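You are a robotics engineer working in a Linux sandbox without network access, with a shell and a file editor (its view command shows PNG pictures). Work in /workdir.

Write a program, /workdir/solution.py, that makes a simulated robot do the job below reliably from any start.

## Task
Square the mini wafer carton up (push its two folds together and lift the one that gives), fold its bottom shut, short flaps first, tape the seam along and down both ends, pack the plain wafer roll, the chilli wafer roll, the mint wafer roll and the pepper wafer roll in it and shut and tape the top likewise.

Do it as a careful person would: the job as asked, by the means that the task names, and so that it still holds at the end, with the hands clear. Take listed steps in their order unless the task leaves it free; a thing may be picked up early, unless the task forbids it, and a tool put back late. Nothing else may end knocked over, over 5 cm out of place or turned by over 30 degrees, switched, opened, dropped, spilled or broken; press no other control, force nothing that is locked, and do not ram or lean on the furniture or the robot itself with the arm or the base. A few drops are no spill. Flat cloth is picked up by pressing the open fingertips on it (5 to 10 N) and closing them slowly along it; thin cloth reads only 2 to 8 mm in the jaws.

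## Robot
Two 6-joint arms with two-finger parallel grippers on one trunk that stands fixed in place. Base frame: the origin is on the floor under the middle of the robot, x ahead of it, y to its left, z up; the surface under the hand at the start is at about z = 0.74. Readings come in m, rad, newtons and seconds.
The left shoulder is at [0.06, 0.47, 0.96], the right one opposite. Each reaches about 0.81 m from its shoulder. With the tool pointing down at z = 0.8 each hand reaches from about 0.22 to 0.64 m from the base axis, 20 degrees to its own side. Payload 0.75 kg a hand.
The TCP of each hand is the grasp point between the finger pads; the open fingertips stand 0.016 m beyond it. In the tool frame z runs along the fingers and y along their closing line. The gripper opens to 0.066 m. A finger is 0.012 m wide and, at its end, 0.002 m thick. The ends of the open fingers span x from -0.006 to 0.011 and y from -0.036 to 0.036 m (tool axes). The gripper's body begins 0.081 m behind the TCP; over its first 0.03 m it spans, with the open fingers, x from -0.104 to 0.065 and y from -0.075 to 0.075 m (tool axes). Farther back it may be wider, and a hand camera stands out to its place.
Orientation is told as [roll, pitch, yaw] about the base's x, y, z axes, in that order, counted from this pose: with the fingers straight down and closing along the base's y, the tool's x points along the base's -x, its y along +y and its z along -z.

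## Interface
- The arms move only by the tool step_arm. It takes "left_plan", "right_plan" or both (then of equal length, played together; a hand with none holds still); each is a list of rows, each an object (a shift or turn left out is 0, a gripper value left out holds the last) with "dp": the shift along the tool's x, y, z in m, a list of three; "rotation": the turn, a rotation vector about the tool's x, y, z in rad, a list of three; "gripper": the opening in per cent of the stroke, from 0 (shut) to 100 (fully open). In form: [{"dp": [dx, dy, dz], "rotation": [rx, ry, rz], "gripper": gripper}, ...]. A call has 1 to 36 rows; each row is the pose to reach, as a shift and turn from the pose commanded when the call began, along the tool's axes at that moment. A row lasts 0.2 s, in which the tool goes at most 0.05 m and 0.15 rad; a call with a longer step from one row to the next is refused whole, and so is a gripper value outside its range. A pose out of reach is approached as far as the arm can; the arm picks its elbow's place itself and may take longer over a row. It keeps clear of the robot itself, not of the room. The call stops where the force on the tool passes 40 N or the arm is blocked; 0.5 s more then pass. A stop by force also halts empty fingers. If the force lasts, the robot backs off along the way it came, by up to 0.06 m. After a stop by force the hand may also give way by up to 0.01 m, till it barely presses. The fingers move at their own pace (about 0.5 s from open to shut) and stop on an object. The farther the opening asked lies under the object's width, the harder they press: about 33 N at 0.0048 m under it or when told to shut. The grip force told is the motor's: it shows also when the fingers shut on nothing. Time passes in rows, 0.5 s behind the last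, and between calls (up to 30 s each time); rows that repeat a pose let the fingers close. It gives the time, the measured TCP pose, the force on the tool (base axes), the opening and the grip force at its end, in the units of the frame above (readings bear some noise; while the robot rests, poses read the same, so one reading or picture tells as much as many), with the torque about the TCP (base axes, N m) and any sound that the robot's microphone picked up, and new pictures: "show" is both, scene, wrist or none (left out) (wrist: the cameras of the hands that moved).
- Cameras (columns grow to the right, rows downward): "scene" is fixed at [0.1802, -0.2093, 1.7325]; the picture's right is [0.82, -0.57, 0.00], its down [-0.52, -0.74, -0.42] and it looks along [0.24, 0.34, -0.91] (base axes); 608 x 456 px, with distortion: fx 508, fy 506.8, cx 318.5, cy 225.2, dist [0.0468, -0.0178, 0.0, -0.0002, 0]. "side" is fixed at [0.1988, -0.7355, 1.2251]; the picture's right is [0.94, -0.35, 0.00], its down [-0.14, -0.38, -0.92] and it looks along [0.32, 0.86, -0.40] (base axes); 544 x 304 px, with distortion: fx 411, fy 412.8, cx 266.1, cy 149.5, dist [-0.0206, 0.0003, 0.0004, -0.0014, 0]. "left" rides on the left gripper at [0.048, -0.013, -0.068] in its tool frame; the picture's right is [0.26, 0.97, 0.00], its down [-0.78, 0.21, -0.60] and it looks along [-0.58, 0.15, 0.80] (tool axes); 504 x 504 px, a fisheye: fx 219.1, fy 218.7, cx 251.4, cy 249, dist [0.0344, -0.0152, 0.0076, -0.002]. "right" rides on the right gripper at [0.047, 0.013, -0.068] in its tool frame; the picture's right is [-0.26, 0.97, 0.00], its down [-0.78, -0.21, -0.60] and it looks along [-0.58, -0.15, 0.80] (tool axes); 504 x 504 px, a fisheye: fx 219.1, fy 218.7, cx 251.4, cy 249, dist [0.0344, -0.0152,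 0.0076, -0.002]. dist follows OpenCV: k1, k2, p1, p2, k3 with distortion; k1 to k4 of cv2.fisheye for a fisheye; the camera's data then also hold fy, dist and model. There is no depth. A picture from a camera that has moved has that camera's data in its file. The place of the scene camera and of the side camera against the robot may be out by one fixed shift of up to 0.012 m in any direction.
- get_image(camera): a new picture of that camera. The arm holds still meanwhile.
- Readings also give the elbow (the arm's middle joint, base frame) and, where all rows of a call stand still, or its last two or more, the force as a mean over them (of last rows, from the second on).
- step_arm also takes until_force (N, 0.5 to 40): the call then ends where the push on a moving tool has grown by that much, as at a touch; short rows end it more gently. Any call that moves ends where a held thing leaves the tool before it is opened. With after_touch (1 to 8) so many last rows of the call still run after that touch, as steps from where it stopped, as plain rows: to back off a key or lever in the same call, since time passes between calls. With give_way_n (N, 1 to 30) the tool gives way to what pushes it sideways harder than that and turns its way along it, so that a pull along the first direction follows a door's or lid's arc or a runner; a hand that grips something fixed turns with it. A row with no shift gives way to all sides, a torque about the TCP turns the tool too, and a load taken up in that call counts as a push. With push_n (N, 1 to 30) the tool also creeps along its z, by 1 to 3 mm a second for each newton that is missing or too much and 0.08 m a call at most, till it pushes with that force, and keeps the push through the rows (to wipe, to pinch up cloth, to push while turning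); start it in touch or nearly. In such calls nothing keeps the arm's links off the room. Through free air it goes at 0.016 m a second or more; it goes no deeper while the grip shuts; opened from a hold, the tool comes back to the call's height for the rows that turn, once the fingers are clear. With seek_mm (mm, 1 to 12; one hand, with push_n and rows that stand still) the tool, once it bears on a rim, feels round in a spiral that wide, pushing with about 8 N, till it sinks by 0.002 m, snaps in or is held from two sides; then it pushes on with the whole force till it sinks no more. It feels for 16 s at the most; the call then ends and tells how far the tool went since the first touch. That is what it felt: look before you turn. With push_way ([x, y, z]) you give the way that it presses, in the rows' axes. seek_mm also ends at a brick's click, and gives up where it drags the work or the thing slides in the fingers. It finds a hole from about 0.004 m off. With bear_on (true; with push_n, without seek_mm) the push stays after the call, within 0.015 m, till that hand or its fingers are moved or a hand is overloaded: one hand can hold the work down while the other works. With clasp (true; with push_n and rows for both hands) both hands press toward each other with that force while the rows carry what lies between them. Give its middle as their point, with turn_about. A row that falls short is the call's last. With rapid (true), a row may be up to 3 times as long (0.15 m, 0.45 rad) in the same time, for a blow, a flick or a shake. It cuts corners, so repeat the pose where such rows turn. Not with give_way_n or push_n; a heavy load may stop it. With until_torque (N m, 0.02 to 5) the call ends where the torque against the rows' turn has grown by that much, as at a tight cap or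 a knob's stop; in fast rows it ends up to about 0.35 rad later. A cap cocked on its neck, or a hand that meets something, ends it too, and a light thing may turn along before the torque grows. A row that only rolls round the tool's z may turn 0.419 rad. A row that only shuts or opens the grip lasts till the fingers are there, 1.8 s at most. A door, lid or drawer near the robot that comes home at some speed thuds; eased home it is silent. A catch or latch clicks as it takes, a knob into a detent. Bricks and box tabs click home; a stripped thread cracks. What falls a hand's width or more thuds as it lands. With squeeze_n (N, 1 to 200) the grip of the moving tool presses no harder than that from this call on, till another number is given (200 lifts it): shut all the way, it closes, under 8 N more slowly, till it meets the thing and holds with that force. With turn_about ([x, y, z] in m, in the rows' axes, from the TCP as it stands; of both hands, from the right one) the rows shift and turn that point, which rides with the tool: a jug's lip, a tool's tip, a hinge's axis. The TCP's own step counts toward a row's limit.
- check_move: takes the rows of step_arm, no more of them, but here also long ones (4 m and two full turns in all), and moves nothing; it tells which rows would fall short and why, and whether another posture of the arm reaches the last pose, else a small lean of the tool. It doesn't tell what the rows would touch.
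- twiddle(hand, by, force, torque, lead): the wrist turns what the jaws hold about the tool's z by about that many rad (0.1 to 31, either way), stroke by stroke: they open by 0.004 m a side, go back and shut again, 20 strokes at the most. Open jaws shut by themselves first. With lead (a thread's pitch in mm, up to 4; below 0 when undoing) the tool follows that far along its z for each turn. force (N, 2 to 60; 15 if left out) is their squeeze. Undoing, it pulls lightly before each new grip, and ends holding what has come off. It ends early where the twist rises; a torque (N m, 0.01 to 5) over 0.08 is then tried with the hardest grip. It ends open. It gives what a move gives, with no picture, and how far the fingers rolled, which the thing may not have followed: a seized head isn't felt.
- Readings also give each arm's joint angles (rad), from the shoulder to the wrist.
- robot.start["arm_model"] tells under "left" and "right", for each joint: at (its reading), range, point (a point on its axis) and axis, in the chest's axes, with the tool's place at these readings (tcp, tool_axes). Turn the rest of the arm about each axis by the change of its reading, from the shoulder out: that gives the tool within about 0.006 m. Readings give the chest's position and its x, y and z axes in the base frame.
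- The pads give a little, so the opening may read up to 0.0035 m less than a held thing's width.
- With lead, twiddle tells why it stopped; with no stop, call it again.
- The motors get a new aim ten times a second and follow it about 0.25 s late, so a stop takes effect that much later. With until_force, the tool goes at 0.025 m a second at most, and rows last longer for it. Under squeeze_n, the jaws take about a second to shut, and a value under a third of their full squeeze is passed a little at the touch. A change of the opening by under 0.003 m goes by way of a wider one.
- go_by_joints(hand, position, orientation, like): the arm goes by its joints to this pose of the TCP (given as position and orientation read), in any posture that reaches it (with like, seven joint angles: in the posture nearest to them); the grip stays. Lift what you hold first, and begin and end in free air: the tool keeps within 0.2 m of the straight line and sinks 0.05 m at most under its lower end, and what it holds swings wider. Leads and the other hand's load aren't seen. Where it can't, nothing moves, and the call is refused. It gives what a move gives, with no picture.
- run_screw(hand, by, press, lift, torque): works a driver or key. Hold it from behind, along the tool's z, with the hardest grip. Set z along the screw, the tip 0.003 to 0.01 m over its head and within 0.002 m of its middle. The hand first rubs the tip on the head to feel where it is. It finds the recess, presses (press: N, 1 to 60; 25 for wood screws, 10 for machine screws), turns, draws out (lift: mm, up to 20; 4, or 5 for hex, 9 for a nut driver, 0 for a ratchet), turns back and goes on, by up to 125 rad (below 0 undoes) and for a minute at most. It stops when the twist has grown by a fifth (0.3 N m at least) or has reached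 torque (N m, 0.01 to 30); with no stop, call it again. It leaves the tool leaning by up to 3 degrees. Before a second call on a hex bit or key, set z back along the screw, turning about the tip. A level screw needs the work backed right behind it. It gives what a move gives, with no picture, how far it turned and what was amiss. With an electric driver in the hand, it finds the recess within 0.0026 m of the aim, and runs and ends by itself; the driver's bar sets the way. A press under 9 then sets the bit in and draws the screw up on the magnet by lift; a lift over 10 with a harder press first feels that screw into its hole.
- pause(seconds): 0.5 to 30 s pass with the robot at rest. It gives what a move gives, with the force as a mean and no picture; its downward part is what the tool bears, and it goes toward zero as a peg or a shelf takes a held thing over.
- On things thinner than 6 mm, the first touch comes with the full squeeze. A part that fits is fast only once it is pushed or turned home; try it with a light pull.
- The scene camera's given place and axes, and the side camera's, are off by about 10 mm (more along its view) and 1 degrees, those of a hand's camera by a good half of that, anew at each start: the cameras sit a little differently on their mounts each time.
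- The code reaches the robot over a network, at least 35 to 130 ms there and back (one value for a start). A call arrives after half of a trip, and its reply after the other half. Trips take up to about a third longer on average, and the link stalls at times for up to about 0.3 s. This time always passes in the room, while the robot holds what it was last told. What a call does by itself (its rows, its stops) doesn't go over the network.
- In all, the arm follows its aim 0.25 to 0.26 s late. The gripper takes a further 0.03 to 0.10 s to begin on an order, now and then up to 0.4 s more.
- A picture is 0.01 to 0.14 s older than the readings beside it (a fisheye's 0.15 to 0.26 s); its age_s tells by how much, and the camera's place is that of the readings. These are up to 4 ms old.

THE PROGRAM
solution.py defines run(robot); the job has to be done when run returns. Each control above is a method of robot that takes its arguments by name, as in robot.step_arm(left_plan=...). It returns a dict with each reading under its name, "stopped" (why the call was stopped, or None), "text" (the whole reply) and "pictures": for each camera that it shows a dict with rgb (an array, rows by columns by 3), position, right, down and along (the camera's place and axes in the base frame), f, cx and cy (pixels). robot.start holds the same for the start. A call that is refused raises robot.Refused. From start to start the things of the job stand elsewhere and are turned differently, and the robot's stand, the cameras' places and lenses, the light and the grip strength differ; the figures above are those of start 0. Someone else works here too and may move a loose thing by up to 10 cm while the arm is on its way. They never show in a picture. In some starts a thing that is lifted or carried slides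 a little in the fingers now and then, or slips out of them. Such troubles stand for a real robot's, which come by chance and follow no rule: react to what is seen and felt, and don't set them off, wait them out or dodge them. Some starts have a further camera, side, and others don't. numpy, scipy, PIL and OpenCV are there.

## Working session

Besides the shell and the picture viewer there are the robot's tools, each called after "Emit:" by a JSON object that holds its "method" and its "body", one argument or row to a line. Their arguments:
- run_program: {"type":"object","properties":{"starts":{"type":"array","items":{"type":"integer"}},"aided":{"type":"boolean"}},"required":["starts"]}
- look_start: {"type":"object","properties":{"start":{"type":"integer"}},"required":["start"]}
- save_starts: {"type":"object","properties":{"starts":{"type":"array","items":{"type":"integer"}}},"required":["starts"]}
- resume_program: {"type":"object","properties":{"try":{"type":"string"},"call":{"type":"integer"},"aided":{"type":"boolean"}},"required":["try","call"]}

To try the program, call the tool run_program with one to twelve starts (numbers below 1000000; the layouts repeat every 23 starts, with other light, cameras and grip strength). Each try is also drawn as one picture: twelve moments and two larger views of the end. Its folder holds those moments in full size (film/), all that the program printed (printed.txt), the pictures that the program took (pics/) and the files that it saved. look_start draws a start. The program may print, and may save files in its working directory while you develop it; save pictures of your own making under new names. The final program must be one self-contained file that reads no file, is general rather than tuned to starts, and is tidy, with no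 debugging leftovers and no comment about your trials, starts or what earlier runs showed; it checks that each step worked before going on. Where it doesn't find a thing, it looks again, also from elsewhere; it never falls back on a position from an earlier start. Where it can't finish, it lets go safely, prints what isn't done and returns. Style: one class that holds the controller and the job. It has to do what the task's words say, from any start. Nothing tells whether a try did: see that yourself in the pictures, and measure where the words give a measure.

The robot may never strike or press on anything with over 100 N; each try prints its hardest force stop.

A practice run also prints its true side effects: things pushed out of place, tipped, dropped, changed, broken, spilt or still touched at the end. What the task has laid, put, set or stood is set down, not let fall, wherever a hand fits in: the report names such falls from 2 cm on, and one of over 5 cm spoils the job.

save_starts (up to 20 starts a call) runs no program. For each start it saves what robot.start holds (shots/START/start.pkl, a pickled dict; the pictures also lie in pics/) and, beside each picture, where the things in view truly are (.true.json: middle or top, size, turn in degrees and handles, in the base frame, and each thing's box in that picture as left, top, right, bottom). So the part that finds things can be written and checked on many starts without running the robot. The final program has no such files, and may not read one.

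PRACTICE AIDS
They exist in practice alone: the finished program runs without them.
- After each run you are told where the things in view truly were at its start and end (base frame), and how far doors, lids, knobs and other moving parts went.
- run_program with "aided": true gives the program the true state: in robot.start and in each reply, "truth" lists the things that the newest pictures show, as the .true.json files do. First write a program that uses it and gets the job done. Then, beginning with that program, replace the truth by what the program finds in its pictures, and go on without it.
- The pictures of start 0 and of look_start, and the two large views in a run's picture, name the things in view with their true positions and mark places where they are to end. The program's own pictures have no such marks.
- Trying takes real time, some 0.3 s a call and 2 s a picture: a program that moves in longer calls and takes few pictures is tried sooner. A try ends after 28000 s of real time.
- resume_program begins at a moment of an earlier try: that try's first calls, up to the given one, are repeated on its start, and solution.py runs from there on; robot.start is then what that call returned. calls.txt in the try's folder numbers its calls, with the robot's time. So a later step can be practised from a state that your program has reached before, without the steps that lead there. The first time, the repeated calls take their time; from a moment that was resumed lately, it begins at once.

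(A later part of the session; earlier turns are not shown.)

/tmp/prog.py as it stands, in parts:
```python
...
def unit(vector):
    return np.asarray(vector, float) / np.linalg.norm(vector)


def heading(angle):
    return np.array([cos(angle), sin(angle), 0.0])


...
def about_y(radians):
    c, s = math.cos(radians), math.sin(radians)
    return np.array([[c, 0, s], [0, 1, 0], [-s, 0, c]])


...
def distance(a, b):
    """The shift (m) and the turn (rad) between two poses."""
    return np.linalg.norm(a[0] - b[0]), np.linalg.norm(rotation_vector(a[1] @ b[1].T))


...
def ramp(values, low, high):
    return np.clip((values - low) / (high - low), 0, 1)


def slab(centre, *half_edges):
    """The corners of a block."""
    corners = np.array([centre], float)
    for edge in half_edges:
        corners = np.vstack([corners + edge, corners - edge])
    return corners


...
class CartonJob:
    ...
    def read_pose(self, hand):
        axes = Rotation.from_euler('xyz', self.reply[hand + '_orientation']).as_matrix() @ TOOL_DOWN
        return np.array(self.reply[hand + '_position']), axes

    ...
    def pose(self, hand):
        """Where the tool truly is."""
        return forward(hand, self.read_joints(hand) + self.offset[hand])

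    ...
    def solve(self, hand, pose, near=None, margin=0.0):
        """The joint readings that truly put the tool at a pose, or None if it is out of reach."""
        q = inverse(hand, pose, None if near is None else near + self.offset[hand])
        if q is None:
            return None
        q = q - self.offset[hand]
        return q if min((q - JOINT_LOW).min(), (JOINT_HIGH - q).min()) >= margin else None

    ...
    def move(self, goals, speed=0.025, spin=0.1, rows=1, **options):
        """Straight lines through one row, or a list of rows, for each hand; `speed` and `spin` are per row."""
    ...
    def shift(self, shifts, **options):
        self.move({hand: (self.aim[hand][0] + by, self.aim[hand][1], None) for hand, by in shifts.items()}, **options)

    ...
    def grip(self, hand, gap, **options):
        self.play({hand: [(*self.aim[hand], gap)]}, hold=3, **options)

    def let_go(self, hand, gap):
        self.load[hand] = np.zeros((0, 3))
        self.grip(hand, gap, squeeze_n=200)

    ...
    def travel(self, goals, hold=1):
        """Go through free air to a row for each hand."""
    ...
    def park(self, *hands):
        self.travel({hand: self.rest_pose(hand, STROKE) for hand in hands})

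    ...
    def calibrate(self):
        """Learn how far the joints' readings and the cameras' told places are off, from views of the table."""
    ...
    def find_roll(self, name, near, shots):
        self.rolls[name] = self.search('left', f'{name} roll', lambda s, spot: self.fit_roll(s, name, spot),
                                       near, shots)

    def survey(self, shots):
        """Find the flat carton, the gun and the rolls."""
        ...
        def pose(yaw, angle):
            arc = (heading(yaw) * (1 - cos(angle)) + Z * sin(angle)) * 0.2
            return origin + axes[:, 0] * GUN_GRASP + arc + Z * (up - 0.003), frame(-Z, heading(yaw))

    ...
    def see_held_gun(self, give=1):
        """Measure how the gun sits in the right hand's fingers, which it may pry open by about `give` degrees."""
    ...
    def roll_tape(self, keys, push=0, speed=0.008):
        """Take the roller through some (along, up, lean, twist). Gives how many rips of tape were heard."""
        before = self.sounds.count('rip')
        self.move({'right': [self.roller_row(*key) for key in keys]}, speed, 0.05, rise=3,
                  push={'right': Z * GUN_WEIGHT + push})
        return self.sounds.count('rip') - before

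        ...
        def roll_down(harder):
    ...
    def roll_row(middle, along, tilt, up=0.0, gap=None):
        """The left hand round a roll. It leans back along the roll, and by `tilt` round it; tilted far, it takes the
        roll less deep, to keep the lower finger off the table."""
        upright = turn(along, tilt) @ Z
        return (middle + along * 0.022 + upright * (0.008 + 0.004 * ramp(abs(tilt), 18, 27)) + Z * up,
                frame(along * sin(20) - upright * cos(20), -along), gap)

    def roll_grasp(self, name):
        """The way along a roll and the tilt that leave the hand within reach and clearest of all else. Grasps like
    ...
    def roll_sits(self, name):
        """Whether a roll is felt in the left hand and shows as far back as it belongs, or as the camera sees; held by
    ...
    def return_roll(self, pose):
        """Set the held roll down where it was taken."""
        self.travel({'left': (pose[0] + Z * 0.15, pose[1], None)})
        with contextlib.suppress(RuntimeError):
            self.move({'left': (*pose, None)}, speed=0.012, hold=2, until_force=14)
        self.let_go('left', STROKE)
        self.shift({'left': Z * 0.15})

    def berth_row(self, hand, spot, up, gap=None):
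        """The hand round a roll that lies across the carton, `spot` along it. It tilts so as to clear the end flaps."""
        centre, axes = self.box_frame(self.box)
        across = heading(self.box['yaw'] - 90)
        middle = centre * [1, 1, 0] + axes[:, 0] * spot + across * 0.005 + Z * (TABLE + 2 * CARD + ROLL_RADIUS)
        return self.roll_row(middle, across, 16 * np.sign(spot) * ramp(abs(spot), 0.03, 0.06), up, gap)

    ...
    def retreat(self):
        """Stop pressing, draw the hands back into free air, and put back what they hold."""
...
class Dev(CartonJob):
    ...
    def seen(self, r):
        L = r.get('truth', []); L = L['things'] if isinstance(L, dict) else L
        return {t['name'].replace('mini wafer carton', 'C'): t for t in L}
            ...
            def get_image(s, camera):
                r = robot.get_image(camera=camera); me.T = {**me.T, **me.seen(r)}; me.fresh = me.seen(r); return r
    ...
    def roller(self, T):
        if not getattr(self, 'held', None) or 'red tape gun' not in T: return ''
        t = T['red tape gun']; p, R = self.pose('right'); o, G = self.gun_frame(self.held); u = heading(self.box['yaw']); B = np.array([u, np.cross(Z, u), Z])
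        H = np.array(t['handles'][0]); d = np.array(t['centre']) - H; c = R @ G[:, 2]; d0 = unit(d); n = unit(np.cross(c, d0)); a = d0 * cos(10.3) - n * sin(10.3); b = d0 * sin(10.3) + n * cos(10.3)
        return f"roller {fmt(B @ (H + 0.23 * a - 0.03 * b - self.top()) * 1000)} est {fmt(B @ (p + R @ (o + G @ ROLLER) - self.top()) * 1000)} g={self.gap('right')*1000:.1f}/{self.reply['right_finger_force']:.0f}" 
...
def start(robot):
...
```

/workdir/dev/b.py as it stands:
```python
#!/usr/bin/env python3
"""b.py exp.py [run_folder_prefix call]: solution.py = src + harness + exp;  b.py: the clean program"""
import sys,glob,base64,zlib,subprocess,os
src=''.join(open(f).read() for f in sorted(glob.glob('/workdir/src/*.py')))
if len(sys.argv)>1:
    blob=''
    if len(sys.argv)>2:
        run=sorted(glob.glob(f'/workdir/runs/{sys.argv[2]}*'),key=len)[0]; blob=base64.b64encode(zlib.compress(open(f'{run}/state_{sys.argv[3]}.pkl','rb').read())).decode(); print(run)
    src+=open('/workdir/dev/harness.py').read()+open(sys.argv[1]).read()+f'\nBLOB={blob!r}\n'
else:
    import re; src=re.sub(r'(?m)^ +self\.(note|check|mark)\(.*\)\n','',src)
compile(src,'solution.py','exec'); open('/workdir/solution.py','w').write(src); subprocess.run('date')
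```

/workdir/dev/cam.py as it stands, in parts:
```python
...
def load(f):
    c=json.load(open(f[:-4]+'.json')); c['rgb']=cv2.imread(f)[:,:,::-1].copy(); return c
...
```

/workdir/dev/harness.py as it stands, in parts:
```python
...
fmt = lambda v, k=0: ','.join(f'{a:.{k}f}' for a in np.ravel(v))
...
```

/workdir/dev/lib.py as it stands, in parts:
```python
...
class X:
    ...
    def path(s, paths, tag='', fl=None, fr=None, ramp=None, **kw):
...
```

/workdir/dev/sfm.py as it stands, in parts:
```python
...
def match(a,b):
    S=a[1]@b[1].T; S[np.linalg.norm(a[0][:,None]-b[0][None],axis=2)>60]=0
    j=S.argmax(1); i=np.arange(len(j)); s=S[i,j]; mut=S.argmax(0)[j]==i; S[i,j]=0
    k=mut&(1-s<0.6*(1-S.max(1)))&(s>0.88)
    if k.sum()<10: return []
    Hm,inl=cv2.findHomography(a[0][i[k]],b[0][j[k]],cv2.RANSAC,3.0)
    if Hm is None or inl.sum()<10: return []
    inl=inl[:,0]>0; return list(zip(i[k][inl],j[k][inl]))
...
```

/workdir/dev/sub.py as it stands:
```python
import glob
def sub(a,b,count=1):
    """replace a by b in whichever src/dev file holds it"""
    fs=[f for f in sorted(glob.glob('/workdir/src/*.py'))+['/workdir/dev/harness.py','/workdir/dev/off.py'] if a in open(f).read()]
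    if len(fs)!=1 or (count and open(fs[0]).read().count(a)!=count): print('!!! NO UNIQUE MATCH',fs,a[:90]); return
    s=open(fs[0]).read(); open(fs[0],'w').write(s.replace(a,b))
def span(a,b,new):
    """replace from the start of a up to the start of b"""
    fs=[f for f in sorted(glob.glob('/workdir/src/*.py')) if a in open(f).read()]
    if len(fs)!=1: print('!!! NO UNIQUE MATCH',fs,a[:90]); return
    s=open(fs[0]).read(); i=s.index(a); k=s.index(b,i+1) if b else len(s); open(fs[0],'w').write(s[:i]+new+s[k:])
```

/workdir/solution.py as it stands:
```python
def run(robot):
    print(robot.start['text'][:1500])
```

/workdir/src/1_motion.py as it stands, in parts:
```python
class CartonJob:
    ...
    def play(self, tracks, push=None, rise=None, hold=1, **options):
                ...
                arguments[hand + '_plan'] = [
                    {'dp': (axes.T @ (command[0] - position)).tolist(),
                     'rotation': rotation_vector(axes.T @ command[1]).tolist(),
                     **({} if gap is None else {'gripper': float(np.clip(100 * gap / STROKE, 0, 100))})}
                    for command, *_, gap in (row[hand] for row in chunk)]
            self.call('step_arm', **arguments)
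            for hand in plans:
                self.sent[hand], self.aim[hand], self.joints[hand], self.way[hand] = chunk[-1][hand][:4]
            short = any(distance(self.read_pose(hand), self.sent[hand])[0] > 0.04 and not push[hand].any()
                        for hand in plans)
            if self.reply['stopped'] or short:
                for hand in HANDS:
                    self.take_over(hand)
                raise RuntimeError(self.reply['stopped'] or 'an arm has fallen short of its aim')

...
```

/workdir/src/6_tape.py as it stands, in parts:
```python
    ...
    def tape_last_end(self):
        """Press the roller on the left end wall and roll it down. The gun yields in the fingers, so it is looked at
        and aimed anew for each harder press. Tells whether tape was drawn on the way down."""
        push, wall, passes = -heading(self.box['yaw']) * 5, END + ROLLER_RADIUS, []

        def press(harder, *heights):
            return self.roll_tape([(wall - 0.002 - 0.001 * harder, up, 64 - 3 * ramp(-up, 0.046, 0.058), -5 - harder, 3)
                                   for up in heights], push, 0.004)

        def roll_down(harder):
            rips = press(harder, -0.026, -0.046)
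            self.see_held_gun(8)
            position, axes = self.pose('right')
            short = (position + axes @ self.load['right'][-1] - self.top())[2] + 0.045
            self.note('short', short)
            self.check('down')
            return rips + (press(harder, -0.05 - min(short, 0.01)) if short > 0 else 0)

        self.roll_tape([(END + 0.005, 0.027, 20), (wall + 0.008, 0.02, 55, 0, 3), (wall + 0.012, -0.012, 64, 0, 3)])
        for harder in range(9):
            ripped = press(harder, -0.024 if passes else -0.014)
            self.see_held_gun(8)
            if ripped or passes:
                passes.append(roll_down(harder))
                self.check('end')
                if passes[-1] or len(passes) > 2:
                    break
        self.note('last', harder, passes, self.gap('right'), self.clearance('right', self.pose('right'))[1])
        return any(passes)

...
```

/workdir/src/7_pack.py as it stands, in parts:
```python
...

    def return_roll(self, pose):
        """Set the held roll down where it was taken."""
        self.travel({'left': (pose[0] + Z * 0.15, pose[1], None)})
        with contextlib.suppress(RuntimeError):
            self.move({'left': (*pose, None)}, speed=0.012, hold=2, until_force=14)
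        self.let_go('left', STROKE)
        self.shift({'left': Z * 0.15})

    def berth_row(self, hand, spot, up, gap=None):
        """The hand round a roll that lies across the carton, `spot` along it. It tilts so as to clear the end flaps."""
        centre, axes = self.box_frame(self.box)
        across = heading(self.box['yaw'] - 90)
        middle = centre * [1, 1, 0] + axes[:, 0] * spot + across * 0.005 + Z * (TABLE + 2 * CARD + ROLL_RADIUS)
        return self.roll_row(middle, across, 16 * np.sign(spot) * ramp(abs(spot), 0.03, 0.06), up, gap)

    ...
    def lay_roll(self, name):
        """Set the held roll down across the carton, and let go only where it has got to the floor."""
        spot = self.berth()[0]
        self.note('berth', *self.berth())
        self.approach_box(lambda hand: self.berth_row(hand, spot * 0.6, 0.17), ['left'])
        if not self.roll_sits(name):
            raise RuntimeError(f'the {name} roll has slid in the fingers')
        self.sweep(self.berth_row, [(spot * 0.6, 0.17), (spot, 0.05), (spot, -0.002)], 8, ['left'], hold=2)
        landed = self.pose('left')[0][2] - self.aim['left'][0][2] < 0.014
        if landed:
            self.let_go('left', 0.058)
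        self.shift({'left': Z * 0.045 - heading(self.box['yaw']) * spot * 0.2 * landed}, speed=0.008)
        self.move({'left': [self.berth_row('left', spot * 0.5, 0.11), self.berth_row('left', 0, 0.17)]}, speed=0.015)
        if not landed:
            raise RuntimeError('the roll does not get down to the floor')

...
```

Emit:
{"method": "resume_program", "body": {
  "try": "122_start209",
  "call": 113,
  "aided": true
}}

```text
start 209: the program ran to its end; ended at 250 s after 0 calls; force stops 0; side effects: none; picture: runs/125_start209/film.png
truly, at the start (base frame, m): mini wafer carton middle [0.383, 0.056, 0.742], turned -93.0 degrees; plain wafer roll middle [0.294, 0.248, 0.765], turned -81.0 degrees; mini wafer carton inside top [0.348, 0.058, 0.816], turned -93.0 degrees; chilli wafer roll middle [0.374, 0.277, 0.765], turned -94.0 degrees; mint wafer roll middle [0.474, 0.311, 0.765], turned -102.0 degrees; pepper wafer roll middle [0.571, 0.319, 0.765], turned -104.0 degrees; mini wafer carton front bottom flap middle [0.305, 0.06, 0.742], turned to 0.0 degrees (shut 90.0, open 0.0); mini wafer carton left bottom flap middle [0.311, 0.107, 0.748], turned to 0.0 degrees (shut 90.0, open 0.0); mini wafer carton back bottom flap middle [0.299, -0.085, 0.751], turned to 0.0 degrees (shut 90.0, open 0.0); mini wafer carton left wall middle [0.385, 0.104, 0.748], turned to 2.0 degrees (shut 90.0, open 0.0); mini wafer carton back wall middle [0.376, -0.089, 0.751], turned to 178.0 degrees (shut 90.0, open 0.0); mini wafer carton front top flap middle [0.46, 0.052, 0.742], turned to 0.0 degrees (shut 90.0, open 0.0); mini wafer carton left top flap middle [0.459, 0.1, 0.748], turned to 0.0 degrees (shut 90.0, open 0.0); mini wafer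 carton back top flap middle [0.454, -0.092, 0.751], turned to 0.0 degrees (shut 90.0, open 0.0); carton leaflet middle [0.708, 0.032, 0.873], turned -90.0 degrees
truly, at the end (base frame, m): mini wafer carton middle [0.312, -0.041, 0.854], turned -94.0 degrees; plain wafer roll middle [0.294, 0.248, 0.765], turned -81.0 degrees; mini wafer carton inside top [0.386, -0.046, 0.889], turned -94.0 degrees; chilli wafer roll middle [0.374, 0.278, 0.765], turned -94.0 degrees; mint wafer roll middle [0.474, 0.311, 0.765], turned -102.0 degrees; pepper wafer roll middle [0.571, 0.319, 0.765], turned -104.0 degrees; mini wafer carton front bottom flap middle [0.341, -0.043, 0.917], turned to 52.7 degrees (shut 90.0, open 0.0); mini wafer carton right bottom flap middle [0.381, -0.133, 0.892], turned to 88.2 degrees (shut 90.0, open 0.0); mini wafer carton back bottom flap middle [0.431, -0.053, 0.917], turned to 52.4 degrees (shut 90.0, open 0.0); mini wafer carton left bottom flap middle [0.391, 0.037, 0.892], turned to 88.3 degrees (shut 90.0, open 0.0); mini wafer carton back wall middle [0.46, -0.055, 0.854], turned to 91.7 degrees (shut 90.0, open 0.0); mini wafer carton left wall middle [0.395, 0.074, 0.854], turned to 88.3 degrees (shut 90.0, open 0.0); mini wafer carton front top flap middle [0.312, -0.041, 0.776], turned to 0.9 degrees (shut 90.0, open 0.0); mini wafer carton back top flap middle [0.459, -0.055, 0.776], turned to 0.5 degrees (shut 90.0, open 0.0); mini wafer carton left top flap middle [0.395, 0.074, 0.78], turned to 0.0 degrees (shut 90.0, open 0.0); red tape gun middle [0.434, -0.376, 0.769], turned 10.0 degrees
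truly, parts that move: mini wafer carton front bottom flap turns from 90 (shut) to 0 (open) degrees: 0 at the start, 0 to 90.3 on the way, 52.7 at the end; mini wafer carton left bottom flap turns from 90 (shut) to 0 (open) degrees: 0 at the start, 0 to 107 on the way, 88.3 at the end; mini wafer carton back bottom flap turns from 90 (shut) to 0 (open) degrees: 0 at the start, 0 to 90.3 on the way, 52.4 at the end; mini wafer carton left wall turns from 90 (shut) to 0 (open) degrees: 2 at the start, 2 to 135 on the way, 88.3 at the end; mini wafer carton back wall turns from 90 (shut) to 0 (open) degrees: 178 at the start, 45 to 178 on the way, 91.7 at the end; mini wafer carton front top flap turns from 90 (shut) to 0 (open) degrees: 0 at the start, -1.4 to 3.3 on the way, 0.9 at the end; mini wafer carton left top flap turns from 90 (shut) to 0 (open) degrees: 0 at the start, 0 to 0 on the way, 0 at the end; mini wafer carton back top flap turns from 90 (shut) to 0 (open) degrees: 0 at the start, -1.5 to 3.1 on the way, 0.5 at the end
time: 250.2
left_position: [0.3514, -0.0988, 1.011]
left_orientation: [-0.349, 0.723, 1.405]
left_wrist_force: [-1.1, 0.4, -2.6]
left_moment: [-0.13, -0.02, 0.0]
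left_finger_gap: 0.0
left_finger_force: 24.4
left_joint angles: [1.059, 0.524, 0.0, 1.175, 0.199, 0.672, 2.489]
left_elbow: [0.1588, 0.2943, 1.1897]
right_position: [0.4047, -0.1426, 1.0179]
right_orientation: [-0.457, 0.675, -1.976]
right_wrist_force: [-0.4, -1.2, -2.5]
right_moment: [0.04, -0.06, -0.13]
right_finger_gap: 0.0
right_finger_force: 23.8
right_joint angles: [0.461, 0.265, 0.0, 1.564, 0.831, 1.25, 2.023]
right_elbow: [0.1822, -0.4108, 1.233]
left joints allow a turn about the tool's z of: [5.411, -0.524]
right joints allow a turn about the tool's z of: [1.047, -5.061]
chest position: [-0.0, -0.0001, 0.96]
chest axes: [[1.0, 0.0, 0.0], [0.0, 1.0, 0.0], [0.0, 0.0, 1.0]]
```

```bash
cd /workdir; grep -E "tape_last_end|roll_down|press " runs/123_start220/moves.txt | head -3 | cut -c1-200; grep -E "short|last|held|first|along" runs/123_start220/notes.txt | head -50
```

```text
#156 tape_last_end |r 140,97,992 e=-2,0,-1 F=2,-7,-4 g=22/28 
#157 tape_last_end |r 156,86,987 e=2,-2,-4 F=-6,10,-4 g=22/28 heard: rip
#159 roll_down |r 153,87,958 e=2,-2,-2 F=-4,3,-2 g=22/29 heard: rip
== fold the short bottom flaps #92 t=216
#134 held 0.917 0.134 0.032 0.144 -49.779 1.091 179.206
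#141 held 0.909 0.134 0.033 0.144 -49.925 1.767 178.713
#145 first 3 [1]
#148 held 0.877 0.135 0.031 0.145 -49.793 0.799 179.428
#155 along 6
#158 held 0.869 0.135 0.037 0.147 -49.612 3.238 178.347
#160 held 0.857 0.135 0.039 0.147 -49.448 4.415 177.820
#160 short 0.001
#161 last 0 [1] 0.022 0.061
#214 held 0.920 0.134 0.032 0.145 -50.086 0.933 179.099
#221 held 0.912 0.134 0.032 0.145 -50.213 0.563 179.512
#225 first 3 [1]
#228 held 0.879 0.135 0.031 0.146 -49.970 0.662 179.616
#235 along 6
#238 held 0.871 0.136 0.034 0.149 -49.819 1.722 179.343
#240 held 0.858 0.136 0.035 0.149 -49.857 2.057 179.196
#240 short 0.003
#243 held 0.866 0.136 0.036 0.149 -49.865 2.885 178.574
#245 held 0.849 0.137 0.035 0.150 -49.623 1.715 179.596
#245 short 0.006
#246 last 1 [0, 2] 0.022 0.058
== fold the short top flaps #387 t=846
#429 held 0.919 0.136 0.033 0.144 -49.565 1.223 178.794
#436 held 0.940 0.137 0.033 0.143 -49.288 1.351 178.717
#441 first 6 [2]
#444 held 0.894 0.138 0.032 0.144 -49.346 1.375 178.636
#451 along 6
#454 held 0.875 0.141 0.037 0.144 -48.125 2.739 178.544
#456 held 0.902 0.142 0.040 0.141 -47.334 3.904 178.170
#456 short 0.001
#457 last 0 [2] 0.023 0.007
```

```bash
cd /workdir; python - <<'EOF'
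import re,glob,collections,numpy as np
big=collections.defaultdict(list)
for f in sum((glob.glob(f'runs/{b}_*/moves.txt') for b in (112,114,115,123)),[]):
    for l in open(f):
        if 'STOP' in l: continue
        for m in re.finditer(r'e=(-?\d+),(-?\d+),(-?\d+)',l):
            big[l.split()[1]].append((np.linalg.norm([int(x) for x in m.groups()]),f[5:-10],l.split()[0]))
for k,v in big.items(): print(k,[(round(a),b,c) for a,b,c in sorted(v)[-2:]])
print()
for f in sorted(sum((glob.glob(f'runs/{b}_*/notes.txt') for b in (112,114,115,123)),[])):
    L=open(f).read().split('\n'); face='bot'; sh=[]; cur=None
    for l in L:
        if 'fold the long top' in l: face='top'
        if ' short ' in l and l.startswith('#'): sh.append(round(float(l.split()[-1])*1000))
        if re.match(r'#\d+ last',l):
            if cur: print(cur,'unlooked')
            cur=f"{f[5:-10]} {face} {l.split(' ',2)[2]} short {sh}"; sh=[]
        if ' bare ' in l and cur:
            if face=='bot' and ('[[]]' not in l): print(cur,'BARE',l.split('bare')[1][:60])
            elif face=='bot': print(cur)
            cur=None
EOF
```

```text
travel [(86, '115_start165', '#399'), (86, '115_start165', '#483')]
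slide_flat [(9, '115_start165', '#44'), (9, '112_start76', '#44')]
square_up [(44, '115_start162', '#101'), (45, '115_start161', '#101')]
clasp [(4, '115_start175', '#74'), (4, '114_start140', '#194')]
carry [(12, '112_start76', '#310'), (12, '112_start76', '#310')]
unclasp [(5, '115_start140', '#200'), (5, '115_start180', '#79')]
crease_short_flaps [(8, '112_start76', '#413'), (8, '112_start76', '#87')]
shut_flaps [(12, '114_start116', '#102'), (14, '123_start209', '#103')]
turn_box [(18, '115_start180', '#340'), (19, '114_start138', '#553')]
grasp_gun [(87, '115_start165', '#320'), (87, '115_start165', '#319')]
take_gun [(5, '114_start119', '#172'), (5, '114_start119', '#390')]
hold_seam [(8, '112_start76', '#139'), (8, '112_start76', '#241')]
tape_first_end [(8, '115_start184', '#141'), (8, '114_start138', '#191')]
tape_along [(11, '115_start170', '#302'), (14, '112_start76', '#157')]
hold_edge [(7, '112_start74', '#169'), (7, '123_start212', '#154')]
tape_last_end [(10, '112_start29', '#384'), (11, '114_start138', '#521')]
roll_down [(20, '114_start138', '#520'), (22, '114_start138', '#525')]
cut_tape [(8, '112_start84', '#195'), (10, '115_start170', '#542')]
tape_seam [(5, '114_start138', '#531'), (5, '114_start140', '#165')]
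lay_gun [(5, '114_start138', '#535'), (5, '114_start138', '#533')]
let_go [(85, '115_start165', '#508'), (86, '115_start165', '#362')]
take_roll [(6, '123_start209', '#302'), (7, '123_start216', '#302')]
lay_roll [(7, '115_start140', '#262'), (9, '112_start76', '#354')]
make_room [(5, '115_start184', '#296'), (6, '123_start216', '#294')]
retreat [(91, '115_start165', '#540'), (92, '115_start165', '#541')]
recover_gun [(1, '112_start76', '#213'), (2, '112_start76', '#212')]
return_roll [(2, '112_start71', '#270'), (2, '114_start138', '#375')]

112_start115 bot 0 [1] 0.022 0.060 short [1]
112_start29 bot 4 [2] 0.028 0.058 short [12]
112_start62 bot 2 [2] 0.025 0.062 short [1]
112_start70 bot 0 [2] 0.024 0.062 short [-3]
112_start71 bot 0 [1] 0.023 0.062 short [-2]
112_start72 bot 0 [1] 0.022 0.060 short [3] BARE  [[[-6.0, 123.0, -48.0]]]
112_start72 bot 0 [2] 0.022 0.061 short [2]
112_start74 bot 0 [2] 0.022 0.063 short [-2]
112_start76 bot 2 [1] 0.027 0.061 short [-4] unlooked
112_start76 bot 3 [0, 2] 0.027 0.060 short [0, 3]
112_start80 bot 0 [2] 0.022 0.061 short [-4]
112_start84 bot 0 [1] 0.024 0.058 short [-8]
114_start116 bot 0 [1] 0.023 0.063 short [-1]
114_start117 bot 0 [1] 0.023 0.061 short [-3]
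114_start118 bot 0 [2] 0.022 0.063 short [-1]
114_start119 bot 1 [1] 0.025 0.061 short [0]
114_start120 bot 0 [1] 0.023 0.063 short [-2]
114_start121 bot 0 [1] 0.022 0.064 short [0]
114_start130 bot 0 [1] 0.022 0.059 short [1]
114_start138 bot 0 [1] 0.022 0.063 short [0]
114_start140 bot 0 [2] 0.022 0.064 short [-2]
114_start94 bot 0 [2] 0.022 0.061 short [1]
115_start140 bot 0 [2] 0.022 0.062 short [0]
115_start162 bot 0 [1] 0.023 0.063 short [-1]
115_start163 bot 1 [0, 1] 0.023 0.063 short [-2, 0]
115_start164 bot 0 [1] 0.023 0.060 short [-6]
115_start166 bot 2 [2] 0.024 0.061 short [5]
115_start170 bot 5 [1] 0.027 0.061 short [20] BARE  [[[-7.0, 123.0, -48.0]]]
115_start170 bot 4 [2] 0.027 0.060 short [14]
115_start175 bot 0 [1] 0.022 0.063 short [-2]
115_start180 bot 0 [2] 0.022 0.062 short [-1]
115_start184 bot 0 [1] 0.022 0.061 short [1]
123_start209 bot 0 [2] 0.022 0.063 short [-1]
123_start212 bot 0 [1] 0.022 0.062 short [-1]
123_start216 bot 0 [1] 0.022 0.059 short [1]
123_start220 bot 0 [1] 0.022 0.061 short [1] BARE  [[[-6.0, 123.0, -48.0]]]
123_start220 bot 1 [0, 2] 0.022 0.058 short [3, 6]
123_start225 bot 0 [2] 0.022 0.060 short [1]
```

```bash
cd /workdir; grep -E "^#15[4-9]|^#16[0-4]" runs/123_start220/moves.txt | cut -c1-120; cat > dev/e.py <<'EOF'
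def run(robot):
    j=start(robot); j.checking=True
    push, wall = -heading(j.box['yaw']) * 5, END + ROLLER_RADIUS
    def press(harder, *heights):
        r=j.roll_tape([(wall - 0.002 - 0.001 * harder, up, 64 - 3 * ramp(-up, 0.046, 0.058), -5 - harder, 3) for up in heights], push, 0.004)
        T={}
        for c in ('scene','side'):
            if c in j.cams: T.update(j.seen(robot.get_image(camera=c)))
        print(harder,heights,'rips',r,j.roller(T),fmt(j.reply['right_wrist_force']))
    j.see_held_gun(8)
    for up in (-0.02,-0.026,-0.032,-0.038,-0.042,-0.046,-0.051,-0.055,-0.059,-0.063): press(0,up)
    press(1,-0.063); press(2,-0.063); press(2,-0.05)
EOF
python dev/b.py dev/e.py 123_start220 157
```

```text
#154 hold_edge |l 415,-44,898 e=-2,1,-3 F=2,-1,20 g=0/22 
#155 tape_along |r 281,5,1090 e=-3,0,-9 F=-1,-3,-5 g=22/28 heard: rip, rip, rip
#156 tape_last_end |r 140,97,992 e=-2,0,-1 F=2,-7,-4 g=22/28 
#157 tape_last_end |r 156,86,987 e=2,-2,-4 F=-6,10,-4 g=22/28 heard: rip
#159 roll_down |r 153,87,958 e=2,-2,-2 F=-4,3,-2 g=22/29 heard: rip
#161 roll_down |r 154,85,955 e=2,-2,-3 F=-5,9,-5 g=22/28 
#162 cut_tape |r 148,100,1019 e=-1,1,-2 F=-0,0,-5 g=22/28 
#163 cut_tape |r 149,101,1039 e=-0,1,-5 F=-1,1,-6 g=22/28 heard: snap
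#164 cut_tape |r 203,62,1150 e=-0,1,-4 F=0,-1,-6 g=22/28 
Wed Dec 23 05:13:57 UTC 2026
/workdir/runs/123_start220
```

Emit:
{"method": "resume_program", "body": {
  "try": "123_start220",
  "call": 157,
  "aided": true
}}

```text
start 220: the program ran to its end; ended at 400 s after 40 calls; force stops 0; side effects: mixed case back bottom is still touched; tape gun is still touched; picture: runs/126_start220/film.png
truly, at the start (base frame, m): mini wafer carton middle [0.365, 0.032, 0.742], turned -90.0 degrees; plain wafer roll middle [0.25, 0.27, 0.765], turned -88.0 degrees; mini wafer carton inside top [0.33, 0.032, 0.816], turned -90.0 degrees; chilli wafer roll middle [0.336, 0.262, 0.765], turned -93.0 degrees; mint wafer roll middle [0.422, 0.27, 0.765], turned -89.0 degrees; pepper wafer roll middle [0.508, 0.262, 0.765], turned -92.0 degrees; mini wafer carton front bottom flap middle [0.287, 0.032, 0.742], turned to 0.0 degrees (shut 90.0, open 0.0); mini wafer carton left bottom flap middle [0.291, 0.08, 0.748], turned to 0.0 degrees (shut 90.0, open 0.0); mini wafer carton left wall middle [0.365, 0.08, 0.748], turned to 2.0 degrees (shut 90.0, open 0.0); mini wafer carton back bottom flap middle [0.287, -0.112, 0.751], turned to 0.0 degrees (shut 90.0, open 0.0); mini wafer carton back wall middle [0.365, -0.112, 0.751], turned to 178.0 degrees (shut 90.0, open 0.0); mini wafer carton front top flap middle [0.443, 0.032, 0.742], turned to 0.0 degrees (shut 90.0, open 0.0); mini wafer carton left top flap middle [0.439, 0.08, 0.748], turned to 0.0 degrees (shut 90.0, open 0.0); mini wafer carton right bottom flap middle [0.291, -0.16, 0.744], turned to -0.0 degrees (shut 90.0, open 0.0); mini wafer carton right wall middle [0.365, -0.16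, 0.744], turned to 2.0 degrees (shut 90.0, open 0.0); mini wafer carton back top flap middle [0.443, -0.112, 0.751], turned to 0.0 degrees (shut 90.0, open 0.0)
truly, at the end (base frame, m): mini wafer carton middle [0.337, -0.155, 0.854], turned -36.0 degrees; plain wafer roll middle [0.25, 0.27, 0.765], turned -88.0 degrees; mini wafer carton inside top [0.381, -0.095, 0.889], turned -36.0 degrees; chilli wafer roll middle [0.336, 0.262, 0.765], turned -93.0 degrees; mint wafer roll middle [0.422, 0.27, 0.765], turned -89.0 degrees; pepper wafer roll middle [0.508, 0.262, 0.765], turned -92.0 degrees; mini wafer carton back bottom flap middle [0.405, -0.066, 0.894], turned to 90.2 degrees (shut 90.0, open 0.0); mini wafer carton back wall middle [0.427, -0.036, 0.854], turned to 91.4 degrees (shut 90.0, open 0.0); red tape gun middle [0.186, 0.04, 0.954], turned -35.0 degrees; mini wafer carton left bottom flap middle [0.313, -0.047, 0.891], turned to 89.9 degrees (shut 90.0, open 0.0); mini wafer carton front bottom flap middle [0.359, -0.125, 0.895], turned to 90.1 degrees (shut 90.0, open 0.0); mini wafer carton right bottom flap middle [0.451, -0.145, 0.891], turned to 89.9 degrees (shut 90.0, open 0.0); mini wafer carton back top flap middle [0.427, -0.037, 0.776], turned to 0.7 degrees (shut 90.0, open 0.0); mini wafer carton left wall middle [0.283, -0.024, 0.854], turned to 88.6 degrees (shut 90.0, open 0.0); mini wafer carton right wall middle [0.481, -0.167, 0.854], turned to 88.6 degrees (shut 90.0, open 0.0); mini wafer carton left top flap middle [0.283, -0.024, 0.78], turned to 0.0 degrees (shut 90.0, open 0.0)
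truly, parts that move: mini wafer carton front bottom flap turns from 90 (shut) to 0 (open) degrees: 0 at the start, 0 to 90.3 on the way, 90.1 at the end; mini wafer carton left bottom flap turns from 90 (shut) to 0 (open) degrees: 0 at the start, 0 to 107.2 on the way, 89.9 at the end; mini wafer carton left wall turns from 90 (shut) to 0 (open) degrees: 2 at the start, 2 to 135 on the way, 88.6 at the end; mini wafer carton back bottom flap turns from 90 (shut) to 0 (open) degrees: 0 at the start, 0 to 90.3 on the way, 90.2 at the end; mini wafer carton back wall turns from 90 (shut) to 0 (open) degrees: 178 at the start, 45 to 178 on the way, 91.4 at the end; mini wafer carton front top flap turns from 90 (shut) to 0 (open) degrees: 0 at the start, -1.4 to 3.4 on the way, 0.6 at the end; mini wafer carton left top flap turns from 90 (shut) to 0 (open) degrees: 0 at the start, 0 to 0 on the way, 0 at the end; mini wafer carton right bottom flap turns from 90 (shut) to 0 (open) degrees: -0 at the start, -0 to 105.5 on the way, 89.9 at the end
#158 held 0.872 0.135 0.037 0.147 -49.580 3.321 178.370
0 (-0.02,) rips 0 roller 137,8,-14 est 130,4,-16 g=22.1/28 -2,2,-3
0 (-0.026,) rips 1 roller 138,9,-20 est 131,5,-22 g=22.1/28 -4,2,-2
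0 (-0.032,) rips 0 roller 139,9,-28 est 131,5,-28 g=22.1/28 -4,2,-3
0 (-0.038,) rips 0 roller 138,11,-32 est 130,6,-33 g=22.1/28 -2,3,-2
0 (-0.042,) rips 0 roller 138,11,-36 est 131,5,-37 g=22.1/27 -3,3,-3
0 (-0.046,) rips 0 roller 138,9,-41 est 130,6,-43 g=22.1/28 -2,2,-2
0 (-0.051,) rips 0 roller 138,8,-47 est 130,5,-48 g=22.1/28 -5,9,-4
0 (-0.055,) rips 0 roller 138,8,-49 est 129,4,-51 g=22.1/28 -4,9,-5
0 (-0.059,) rips 0 roller 138,9,-55 est 129,5,-55 g=22.1/29 -5,10,-5
0 (-0.063,) rips 0 roller 137,10,-58 est 130,5,-61 g=22.1/28 -4,5,-4
1 (-0.063,) rips 0 roller 138,10,-59 est 127,5,-59 g=22.5/28 -3,5,-5
2 (-0.063,) rips 0 roller 137,10,-60 est 126,5,-59 g=22.5/28 -6,10,-5
2 (-0.05,) rips 0 roller 138,10,-49 est 125,6,-44 g=22.5/28 -1,-4,-4
```

```bash
cd /workdir; sed -i 's/for up in (-0.02,-0.026,-0.032,-0.038,-0.042,-0.046,-0.051,-0.055,-0.059,-0.063): press(0,up)/for up in (-0.026,-0.034,-0.04,-0.046,-0.051,-0.056): press(2,up)/; s/    press(1,-0.063); press(2,-0.063); press(2,-0.05)/    j.see_held_gun(8); press(2,-0.056)/' dev/e.py; python dev/b.py dev/e.py 123_start220 157
```

```text
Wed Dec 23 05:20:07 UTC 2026
/workdir/runs/123_start220
```

Emit:
{"method": "resume_program", "body": {
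  "try": "123_start220",
  "call": 157,
  "aided": true
}}

```text
start 220: the program ran to its end; ended at 392 s after 23 calls; force stops 0; side effects: mixed case back bottom is still touched; tape gun is still touched; picture: runs/127_start220/film.png
truly, at the start (base frame, m): mini wafer carton middle [0.365, 0.032, 0.742], turned -90.0 degrees; plain wafer roll middle [0.25, 0.27, 0.765], turned -88.0 degrees; mini wafer carton inside top [0.33, 0.032, 0.816], turned -90.0 degrees; chilli wafer roll middle [0.336, 0.262, 0.765], turned -93.0 degrees; mint wafer roll middle [0.422, 0.27, 0.765], turned -89.0 degrees; pepper wafer roll middle [0.508, 0.262, 0.765], turned -92.0 degrees; mini wafer carton front bottom flap middle [0.287, 0.032, 0.742], turned to 0.0 degrees (shut 90.0, open 0.0); mini wafer carton left bottom flap middle [0.291, 0.08, 0.748], turned to 0.0 degrees (shut 90.0, open 0.0); mini wafer carton left wall middle [0.365, 0.08, 0.748], turned to 2.0 degrees (shut 90.0, open 0.0); mini wafer carton back bottom flap middle [0.287, -0.112, 0.751], turned to 0.0 degrees (shut 90.0, open 0.0); mini wafer carton back wall middle [0.365, -0.112, 0.751], turned to 178.0 degrees (shut 90.0, open 0.0); mini wafer carton front top flap middle [0.443, 0.032, 0.742], turned to 0.0 degrees (shut 90.0, open 0.0); mini wafer carton left top flap middle [0.439, 0.08, 0.748], turned to 0.0 degrees (shut 90.0, open 0.0); mini wafer carton right bottom flap middle [0.291, -0.16, 0.744], turned to -0.0 degrees (shut 90.0, open 0.0); mini wafer carton right wall middle [0.365, -0.16, 0.744], turned to 2.0 degrees (shut 90.0, open 0.0); mini wafer carton back top flap middle [0.443, -0.112, 0.751], turned to 0.0 degrees (shut 90.0, open 0.0)
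truly, at the end (base frame, m): mini wafer carton middle [0.337, -0.155, 0.854], turned -36.0 degrees; plain wafer roll middle [0.25, 0.27, 0.765], turned -88.0 degrees; mini wafer carton inside top [0.381, -0.095, 0.889], turned -36.0 degrees; chilli wafer roll middle [0.336, 0.262, 0.765], turned -93.0 degrees; mint wafer roll middle [0.422, 0.27, 0.765], turned -89.0 degrees; pepper wafer roll middle [0.508, 0.262, 0.765], turned -92.0 degrees; mini wafer carton back bottom flap middle [0.405, -0.066, 0.894], turned to 90.3 degrees (shut 90.0, open 0.0); mini wafer carton back wall middle [0.427, -0.036, 0.854], turned to 91.4 degrees (shut 90.0, open 0.0); red tape gun middle [0.188, 0.039, 0.952], turned -35.0 degrees; mini wafer carton left bottom flap middle [0.313, -0.047, 0.891], turned to 89.9 degrees (shut 90.0, open 0.0); mini wafer carton front bottom flap middle [0.359, -0.125, 0.894], turned to 90.2 degrees (shut 90.0, open 0.0); mini wafer carton right bottom flap middle [0.451, -0.145, 0.891], turned to 89.9 degrees (shut 90.0, open 0.0); mini wafer carton back top flap middle [0.426, -0.037, 0.776], turned to 0.7 degrees (shut 90.0, open 0.0); mini wafer carton left wall middle [0.283, -0.024, 0.854], turned to 88.6 degrees (shut 90.0, open 0.0); mini wafer carton right wall middle [0.481, -0.167, 0.854], turned to 88.6 degrees (shut 90.0, open 0.0); mini wafer carton left top flap middle [0.283, -0.024, 0.78], turned to 0.0 degrees (shut 90.0, open 0.0)
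truly, parts that move: mini wafer carton front bottom flap turns from 90 (shut) to 0 (open) degrees: 0 at the start, 0 to 90.2 on the way, 90.2 at the end; mini wafer carton left bottom flap turns from 90 (shut) to 0 (open) degrees: 0 at the start, 0 to 90 on the way, 89.9 at the end; mini wafer carton left wall turns from 90 (shut) to 0 (open) degrees: 2 at the start, 2 to 88.6 on the way, 88.6 at the end; mini wafer carton back bottom flap turns from 90 (shut) to 0 (open) degrees: 0 at the start, 0 to 90.3 on the way, 90.3 at the end; mini wafer carton back wall turns from 90 (shut) to 0 (open) degrees: 178 at the start, 91.4 to 178 on the way, 91.4 at the end; mini wafer carton front top flap turns from 90 (shut) to 0 (open) degrees: 0 at the start, 0 to 0 on the way, 0 at the end; mini wafer carton left top flap turns from 90 (shut) to 0 (open) degrees: 0 at the start, 0 to 0 on the way, 0 at the end; mini wafer carton right bottom flap turns from 90 (shut) to 0 (open) degrees: -0 at the start, -0 to 90 on the way, 89.9 at the end
#158 held 0.876 0.135 0.038 0.147 -49.653 3.220 178.538
2 (-0.026,) rips 1 roller 139,8,-22 est 128,3,-18 g=22.5/28 -4,4,-2
2 (-0.034,) rips 0 roller 138,10,-30 est 128,5,-26 g=22.7/28 -5,4,-2
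2 (-0.04,) rips 1 roller 138,10,-36 est 127,5,-32 g=22.7/28 -4,3,-3
2 (-0.046,) rips 0 roller 137,10,-41 est 127,5,-37 g=22.7/28 -3,4,-3
2 (-0.051,) rips 0 roller 138,11,-50 est 127,4,-45 g=22.7/28 -5,8,-5
2 (-0.056,) rips 0 roller 137,10,-51 est 127,5,-48 g=22.7/28 -5,9,-5
#165 held 0.861 0.135 0.044 0.147 -49.653 5.250 177.536
2 (-0.056,) rips 0 roller 138,10,-53 est 127,5,-52 g=23.1/28 -2,-2,-5
```

```bash
cd /workdir; cat > /tmp/e.py <<'EOF'
import sys; sys.path.insert(0,'/workdir/dev')
from sub import *
sub('''            short = any(distance(self.read_pose(hand), self.sent[hand])[0] > 0.04 and not push[hand].any()
                        for hand in plans)
''','''            short = any(distance(self.pose(hand), self.aim[hand])[0] > 0.04 and not push[hand].any() for hand in plans)
''')
sub('''        and aimed anew for each harder press. Tells whether tape was drawn on the way down."""
''','''        and aimed anew for each harder press. It rolls down harder still, unless it has begun to pry the fingers open.
        Tells whether tape was drawn on the way down."""
''')
sub('''                passes.append(roll_down(harder))
''','''                passes.append(roll_down(harder + 2 - 2 * ramp(self.gap('right'), 0.0235, 0.0265)))
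''')
span('    def return_roll(self, pose):','    def berth_row(','''    def return_roll(self, pose):
        """Set the held roll down where it was taken, on an arc that lays it flat if it has swung in the fingers."""
        position, axes = pose
        back = unit(axes[:, 0] * [1, 1, 0])
        rows = [(position + back * (0.05 - 0.07 * cos(angle)) + Z * 0.07 * sin(angle), axes, None)
                for angle in range(75, -1, -15)]
        self.travel({'left': (rows[0][0] + Z * 0.08, axes, None)})
        with contextlib.suppress(RuntimeError):
            self.move({'left': rows}, speed=0.012, hold=2, until_force=14)
        self.let_go('left', STROKE)
        self.shift({'left': Z * 0.15})

''')
sub('''        """Set the held roll down across the carton, and let go only where it has got to the floor."""''','''        """Set the held roll down across the carton, and let go only where it lies on the floor."""''')
sub('''self.aim['left'][0][2] < 0.014
''','''self.aim['left'][0][2] < 0.014 and self.roll_sits(name)
''')
sub("'the roll does not get down to the floor'","f'the {name} roll does not get down flat on the floor'")
EOF
python /tmp/e.py; cat > dev/e.py <<'EOF'
def run(robot):
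    j=start(robot); j.checking=False
    j.survey(j.calibrate()); j.park('left','right')
    def tr(name):
        T={}
        for c in ('scene','side'):
            if c in j.cams: T.update(j.seen(robot.get_image(camera=c))); j.n+=1
        t=T.get(name+' wafer roll'); return f"{fmt(np.array(t['centre'])*1000)} tilt {t['tilt']}" if t else '?'
    for name,pitch in (('chilli',0),('mint',30),('chilli',50),('mint',65),('chilli',75)):
        try:
            j.find_roll(name,j.rolls[name][0],())
            middle=j.rolls[name][0]; along,tilt=j.roll_grasp(name); p,A,_=j.roll_row(middle,along,0)
            for sgn in (1,-1):
                B=A@about_y(math.radians(sgn*pitch))
                if B[:,2]@along<=A[:,2]@along: break
            if j.solve('left',(p,B)) is None:
                along=-along; p,A,_=j.roll_row(middle,along,0); B=A@about_y(math.radians(sgn*pitch))
            j.travel({'left':(p+Z*0.12,B,STROKE)}); j.move({'left':(p,B,None)},0.01,hold=2); j.grip('left',0,squeeze_n=12)
            j.load['left']=slab(middle-p,along*0.052,np.cross(along,Z)*ROLL_RADIUS,Z*ROLL_RADIUS)@A
            j.shift({'left':Z*0.15}); j.move({'left':(p+Z*0.15,A,None)}); a=tr(name); s=j.roll_sits(name)
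            j.return_roll((p,A)); j.park('left'); print(name,pitch,'along',fmt(along,1),'held',a,'sits',s,'-> laid',tr(name),'from',fmt(middle*1000))
        except RuntimeError as e: print(name,pitch,e); j.load['left']=np.zeros((0,3)); j.retreat()
EOF
python dev/b.py dev/e.py
```

```text
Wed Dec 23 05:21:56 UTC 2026
```

Emit:
{"method": "run_program", "body": {
  "starts": [216],
  "aided": true
}}

```text
start 216: the program ran to its end; ended at 280 s after 129 calls; force stops 0; side effects: none; picture: runs/128_start216/film.png
truly, at the start (base frame, m): mini wafer carton middle [0.365, 0.032, 0.742], turned -90.0 degrees; plain wafer roll middle [0.25, 0.27, 0.765], turned -88.0 degrees; mini wafer carton inside top [0.33, 0.032, 0.816], turned -90.0 degrees; chilli wafer roll middle [0.336, 0.262, 0.765], turned -93.0 degrees; mint wafer roll middle [0.422, 0.27, 0.765], turned -89.0 degrees; pepper wafer roll middle [0.508, 0.262, 0.765], turned -92.0 degrees; mini wafer carton front bottom flap middle [0.287, 0.032, 0.742], turned to 0.0 degrees (shut 90.0, open 0.0); mini wafer carton left bottom flap middle [0.291, 0.08, 0.748], turned to 0.0 degrees (shut 90.0, open 0.0); mini wafer carton left wall middle [0.365, 0.08, 0.748], turned to 2.0 degrees (shut 90.0, open 0.0); mini wafer carton back bottom flap middle [0.287, -0.112, 0.751], turned to 0.0 degrees (shut 90.0, open 0.0); mini wafer carton back wall middle [0.365, -0.112, 0.751], turned to 178.0 degrees (shut 90.0, open 0.0); mini wafer carton front top flap middle [0.443, 0.032, 0.742], turned to 0.0 degrees (shut 90.0, open 0.0); mini wafer carton left top flap middle [0.439, 0.08, 0.748], turned to 0.0 degrees (shut 90.0, open 0.0); mini wafer carton back top flap middle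 [0.443, -0.112, 0.751], turned to 0.0 degrees (shut 90.0, open 0.0); red tape gun middle [0.384, -0.376, 0.769], turned 10.0 degrees
truly, at the end (base frame, m): mini wafer carton middle [0.365, 0.032, 0.742], turned -90.0 degrees; plain wafer roll middle [0.25, 0.27, 0.765], turned -88.0 degrees; mini wafer carton inside top [0.33, 0.032, 0.816], turned -90.0 degrees; chilli wafer roll middle [0.341, 0.359, 0.765], turned -93.0 degrees; mint wafer roll middle [0.421, 0.338, 0.765], turned -90.0 degrees; pepper wafer roll middle [0.508, 0.262, 0.765], turned -92.0 degrees; red tape gun middle [0.384, -0.376, 0.769], turned 10.0 degrees; mini wafer carton right bottom flap middle [0.291, -0.16, 0.744], turned to -0.0 degrees (shut 90.0, open 0.0); mini wafer carton right wall middle [0.365, -0.16, 0.744], turned to 2.0 degrees (shut 90.0, open 0.0); mini wafer carton right top flap middle [0.439, -0.16, 0.744], turned to -0.0 degrees (shut 90.0, open 0.0); mini wafer carton back bottom flap middle [0.287, -0.112, 0.751], turned to 0.0 degrees (shut 90.0, open 0.0); mini wafer carton back wall middle [0.365, -0.112, 0.751], turned to 178.0 degrees (shut 90.0, open 0.0)
truly, parts that move: mini wafer carton front bottom flap turns from 90 (shut) to 0 (open) degrees: 0 at the start, 0 to 0 on the way, 0 at the end; mini wafer carton left bottom flap turns from 90 (shut) to 0 (open) degrees: 0 at the start, 0 to 0 on the way, 0 at the end; mini wafer carton left wall turns from 90 (shut) to 0 (open) degrees: 2 at the start, 2 to 2 on the way, 2 at the end; mini wafer carton back bottom flap turns from 90 (shut) to 0 (open) degrees: 0 at the start, 0 to 0 on the way, 0 at the end; mini wafer carton back wall turns from 90 (shut) to 0 (open) degrees: 178 at the start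, 178 to 178 on the way, 178 at the end; mini wafer carton front top flap turns from 90 (shut) to 0 (open) degrees: 0 at the start, 0 to 0 on the way, 0 at the end; mini wafer carton left top flap turns from 90 (shut) to 0 (open) degrees: 0 at the start, 0 to 0 on the way, 0 at the end; mini wafer carton back top flap turns from 90 (shut) to 0 (open) degrees: 0 at the start, 0 to 0 on the way, 0 at the end
chilli 0 along 0.0,1.0,0.0 held 335,258,920 tilt 1 sits True -> laid 335,281,765 tilt 0 from 329,265,765
mint 30 along -0.0,1.0,0.0 held 423,275,907 tilt 30 sits True -> laid 422,296,765 tilt 0 from 416,275,765
chilli 50 along 0.0,1.0,0.0 held 336,292,901 tilt 49 sits False -> laid 337,313,765 tilt 0 from 329,285,765
mint 65 along -0.0,1.0,0.0 held 422,314,897 tilt 64 sits False -> laid 421,338,765 tilt 0 from 416,301,765
chilli 75 along 0.0,1.0,0.0 held 338,335,897 tilt 75 sits False -> laid 341,359,765 tilt 0 from 330,317,765
```

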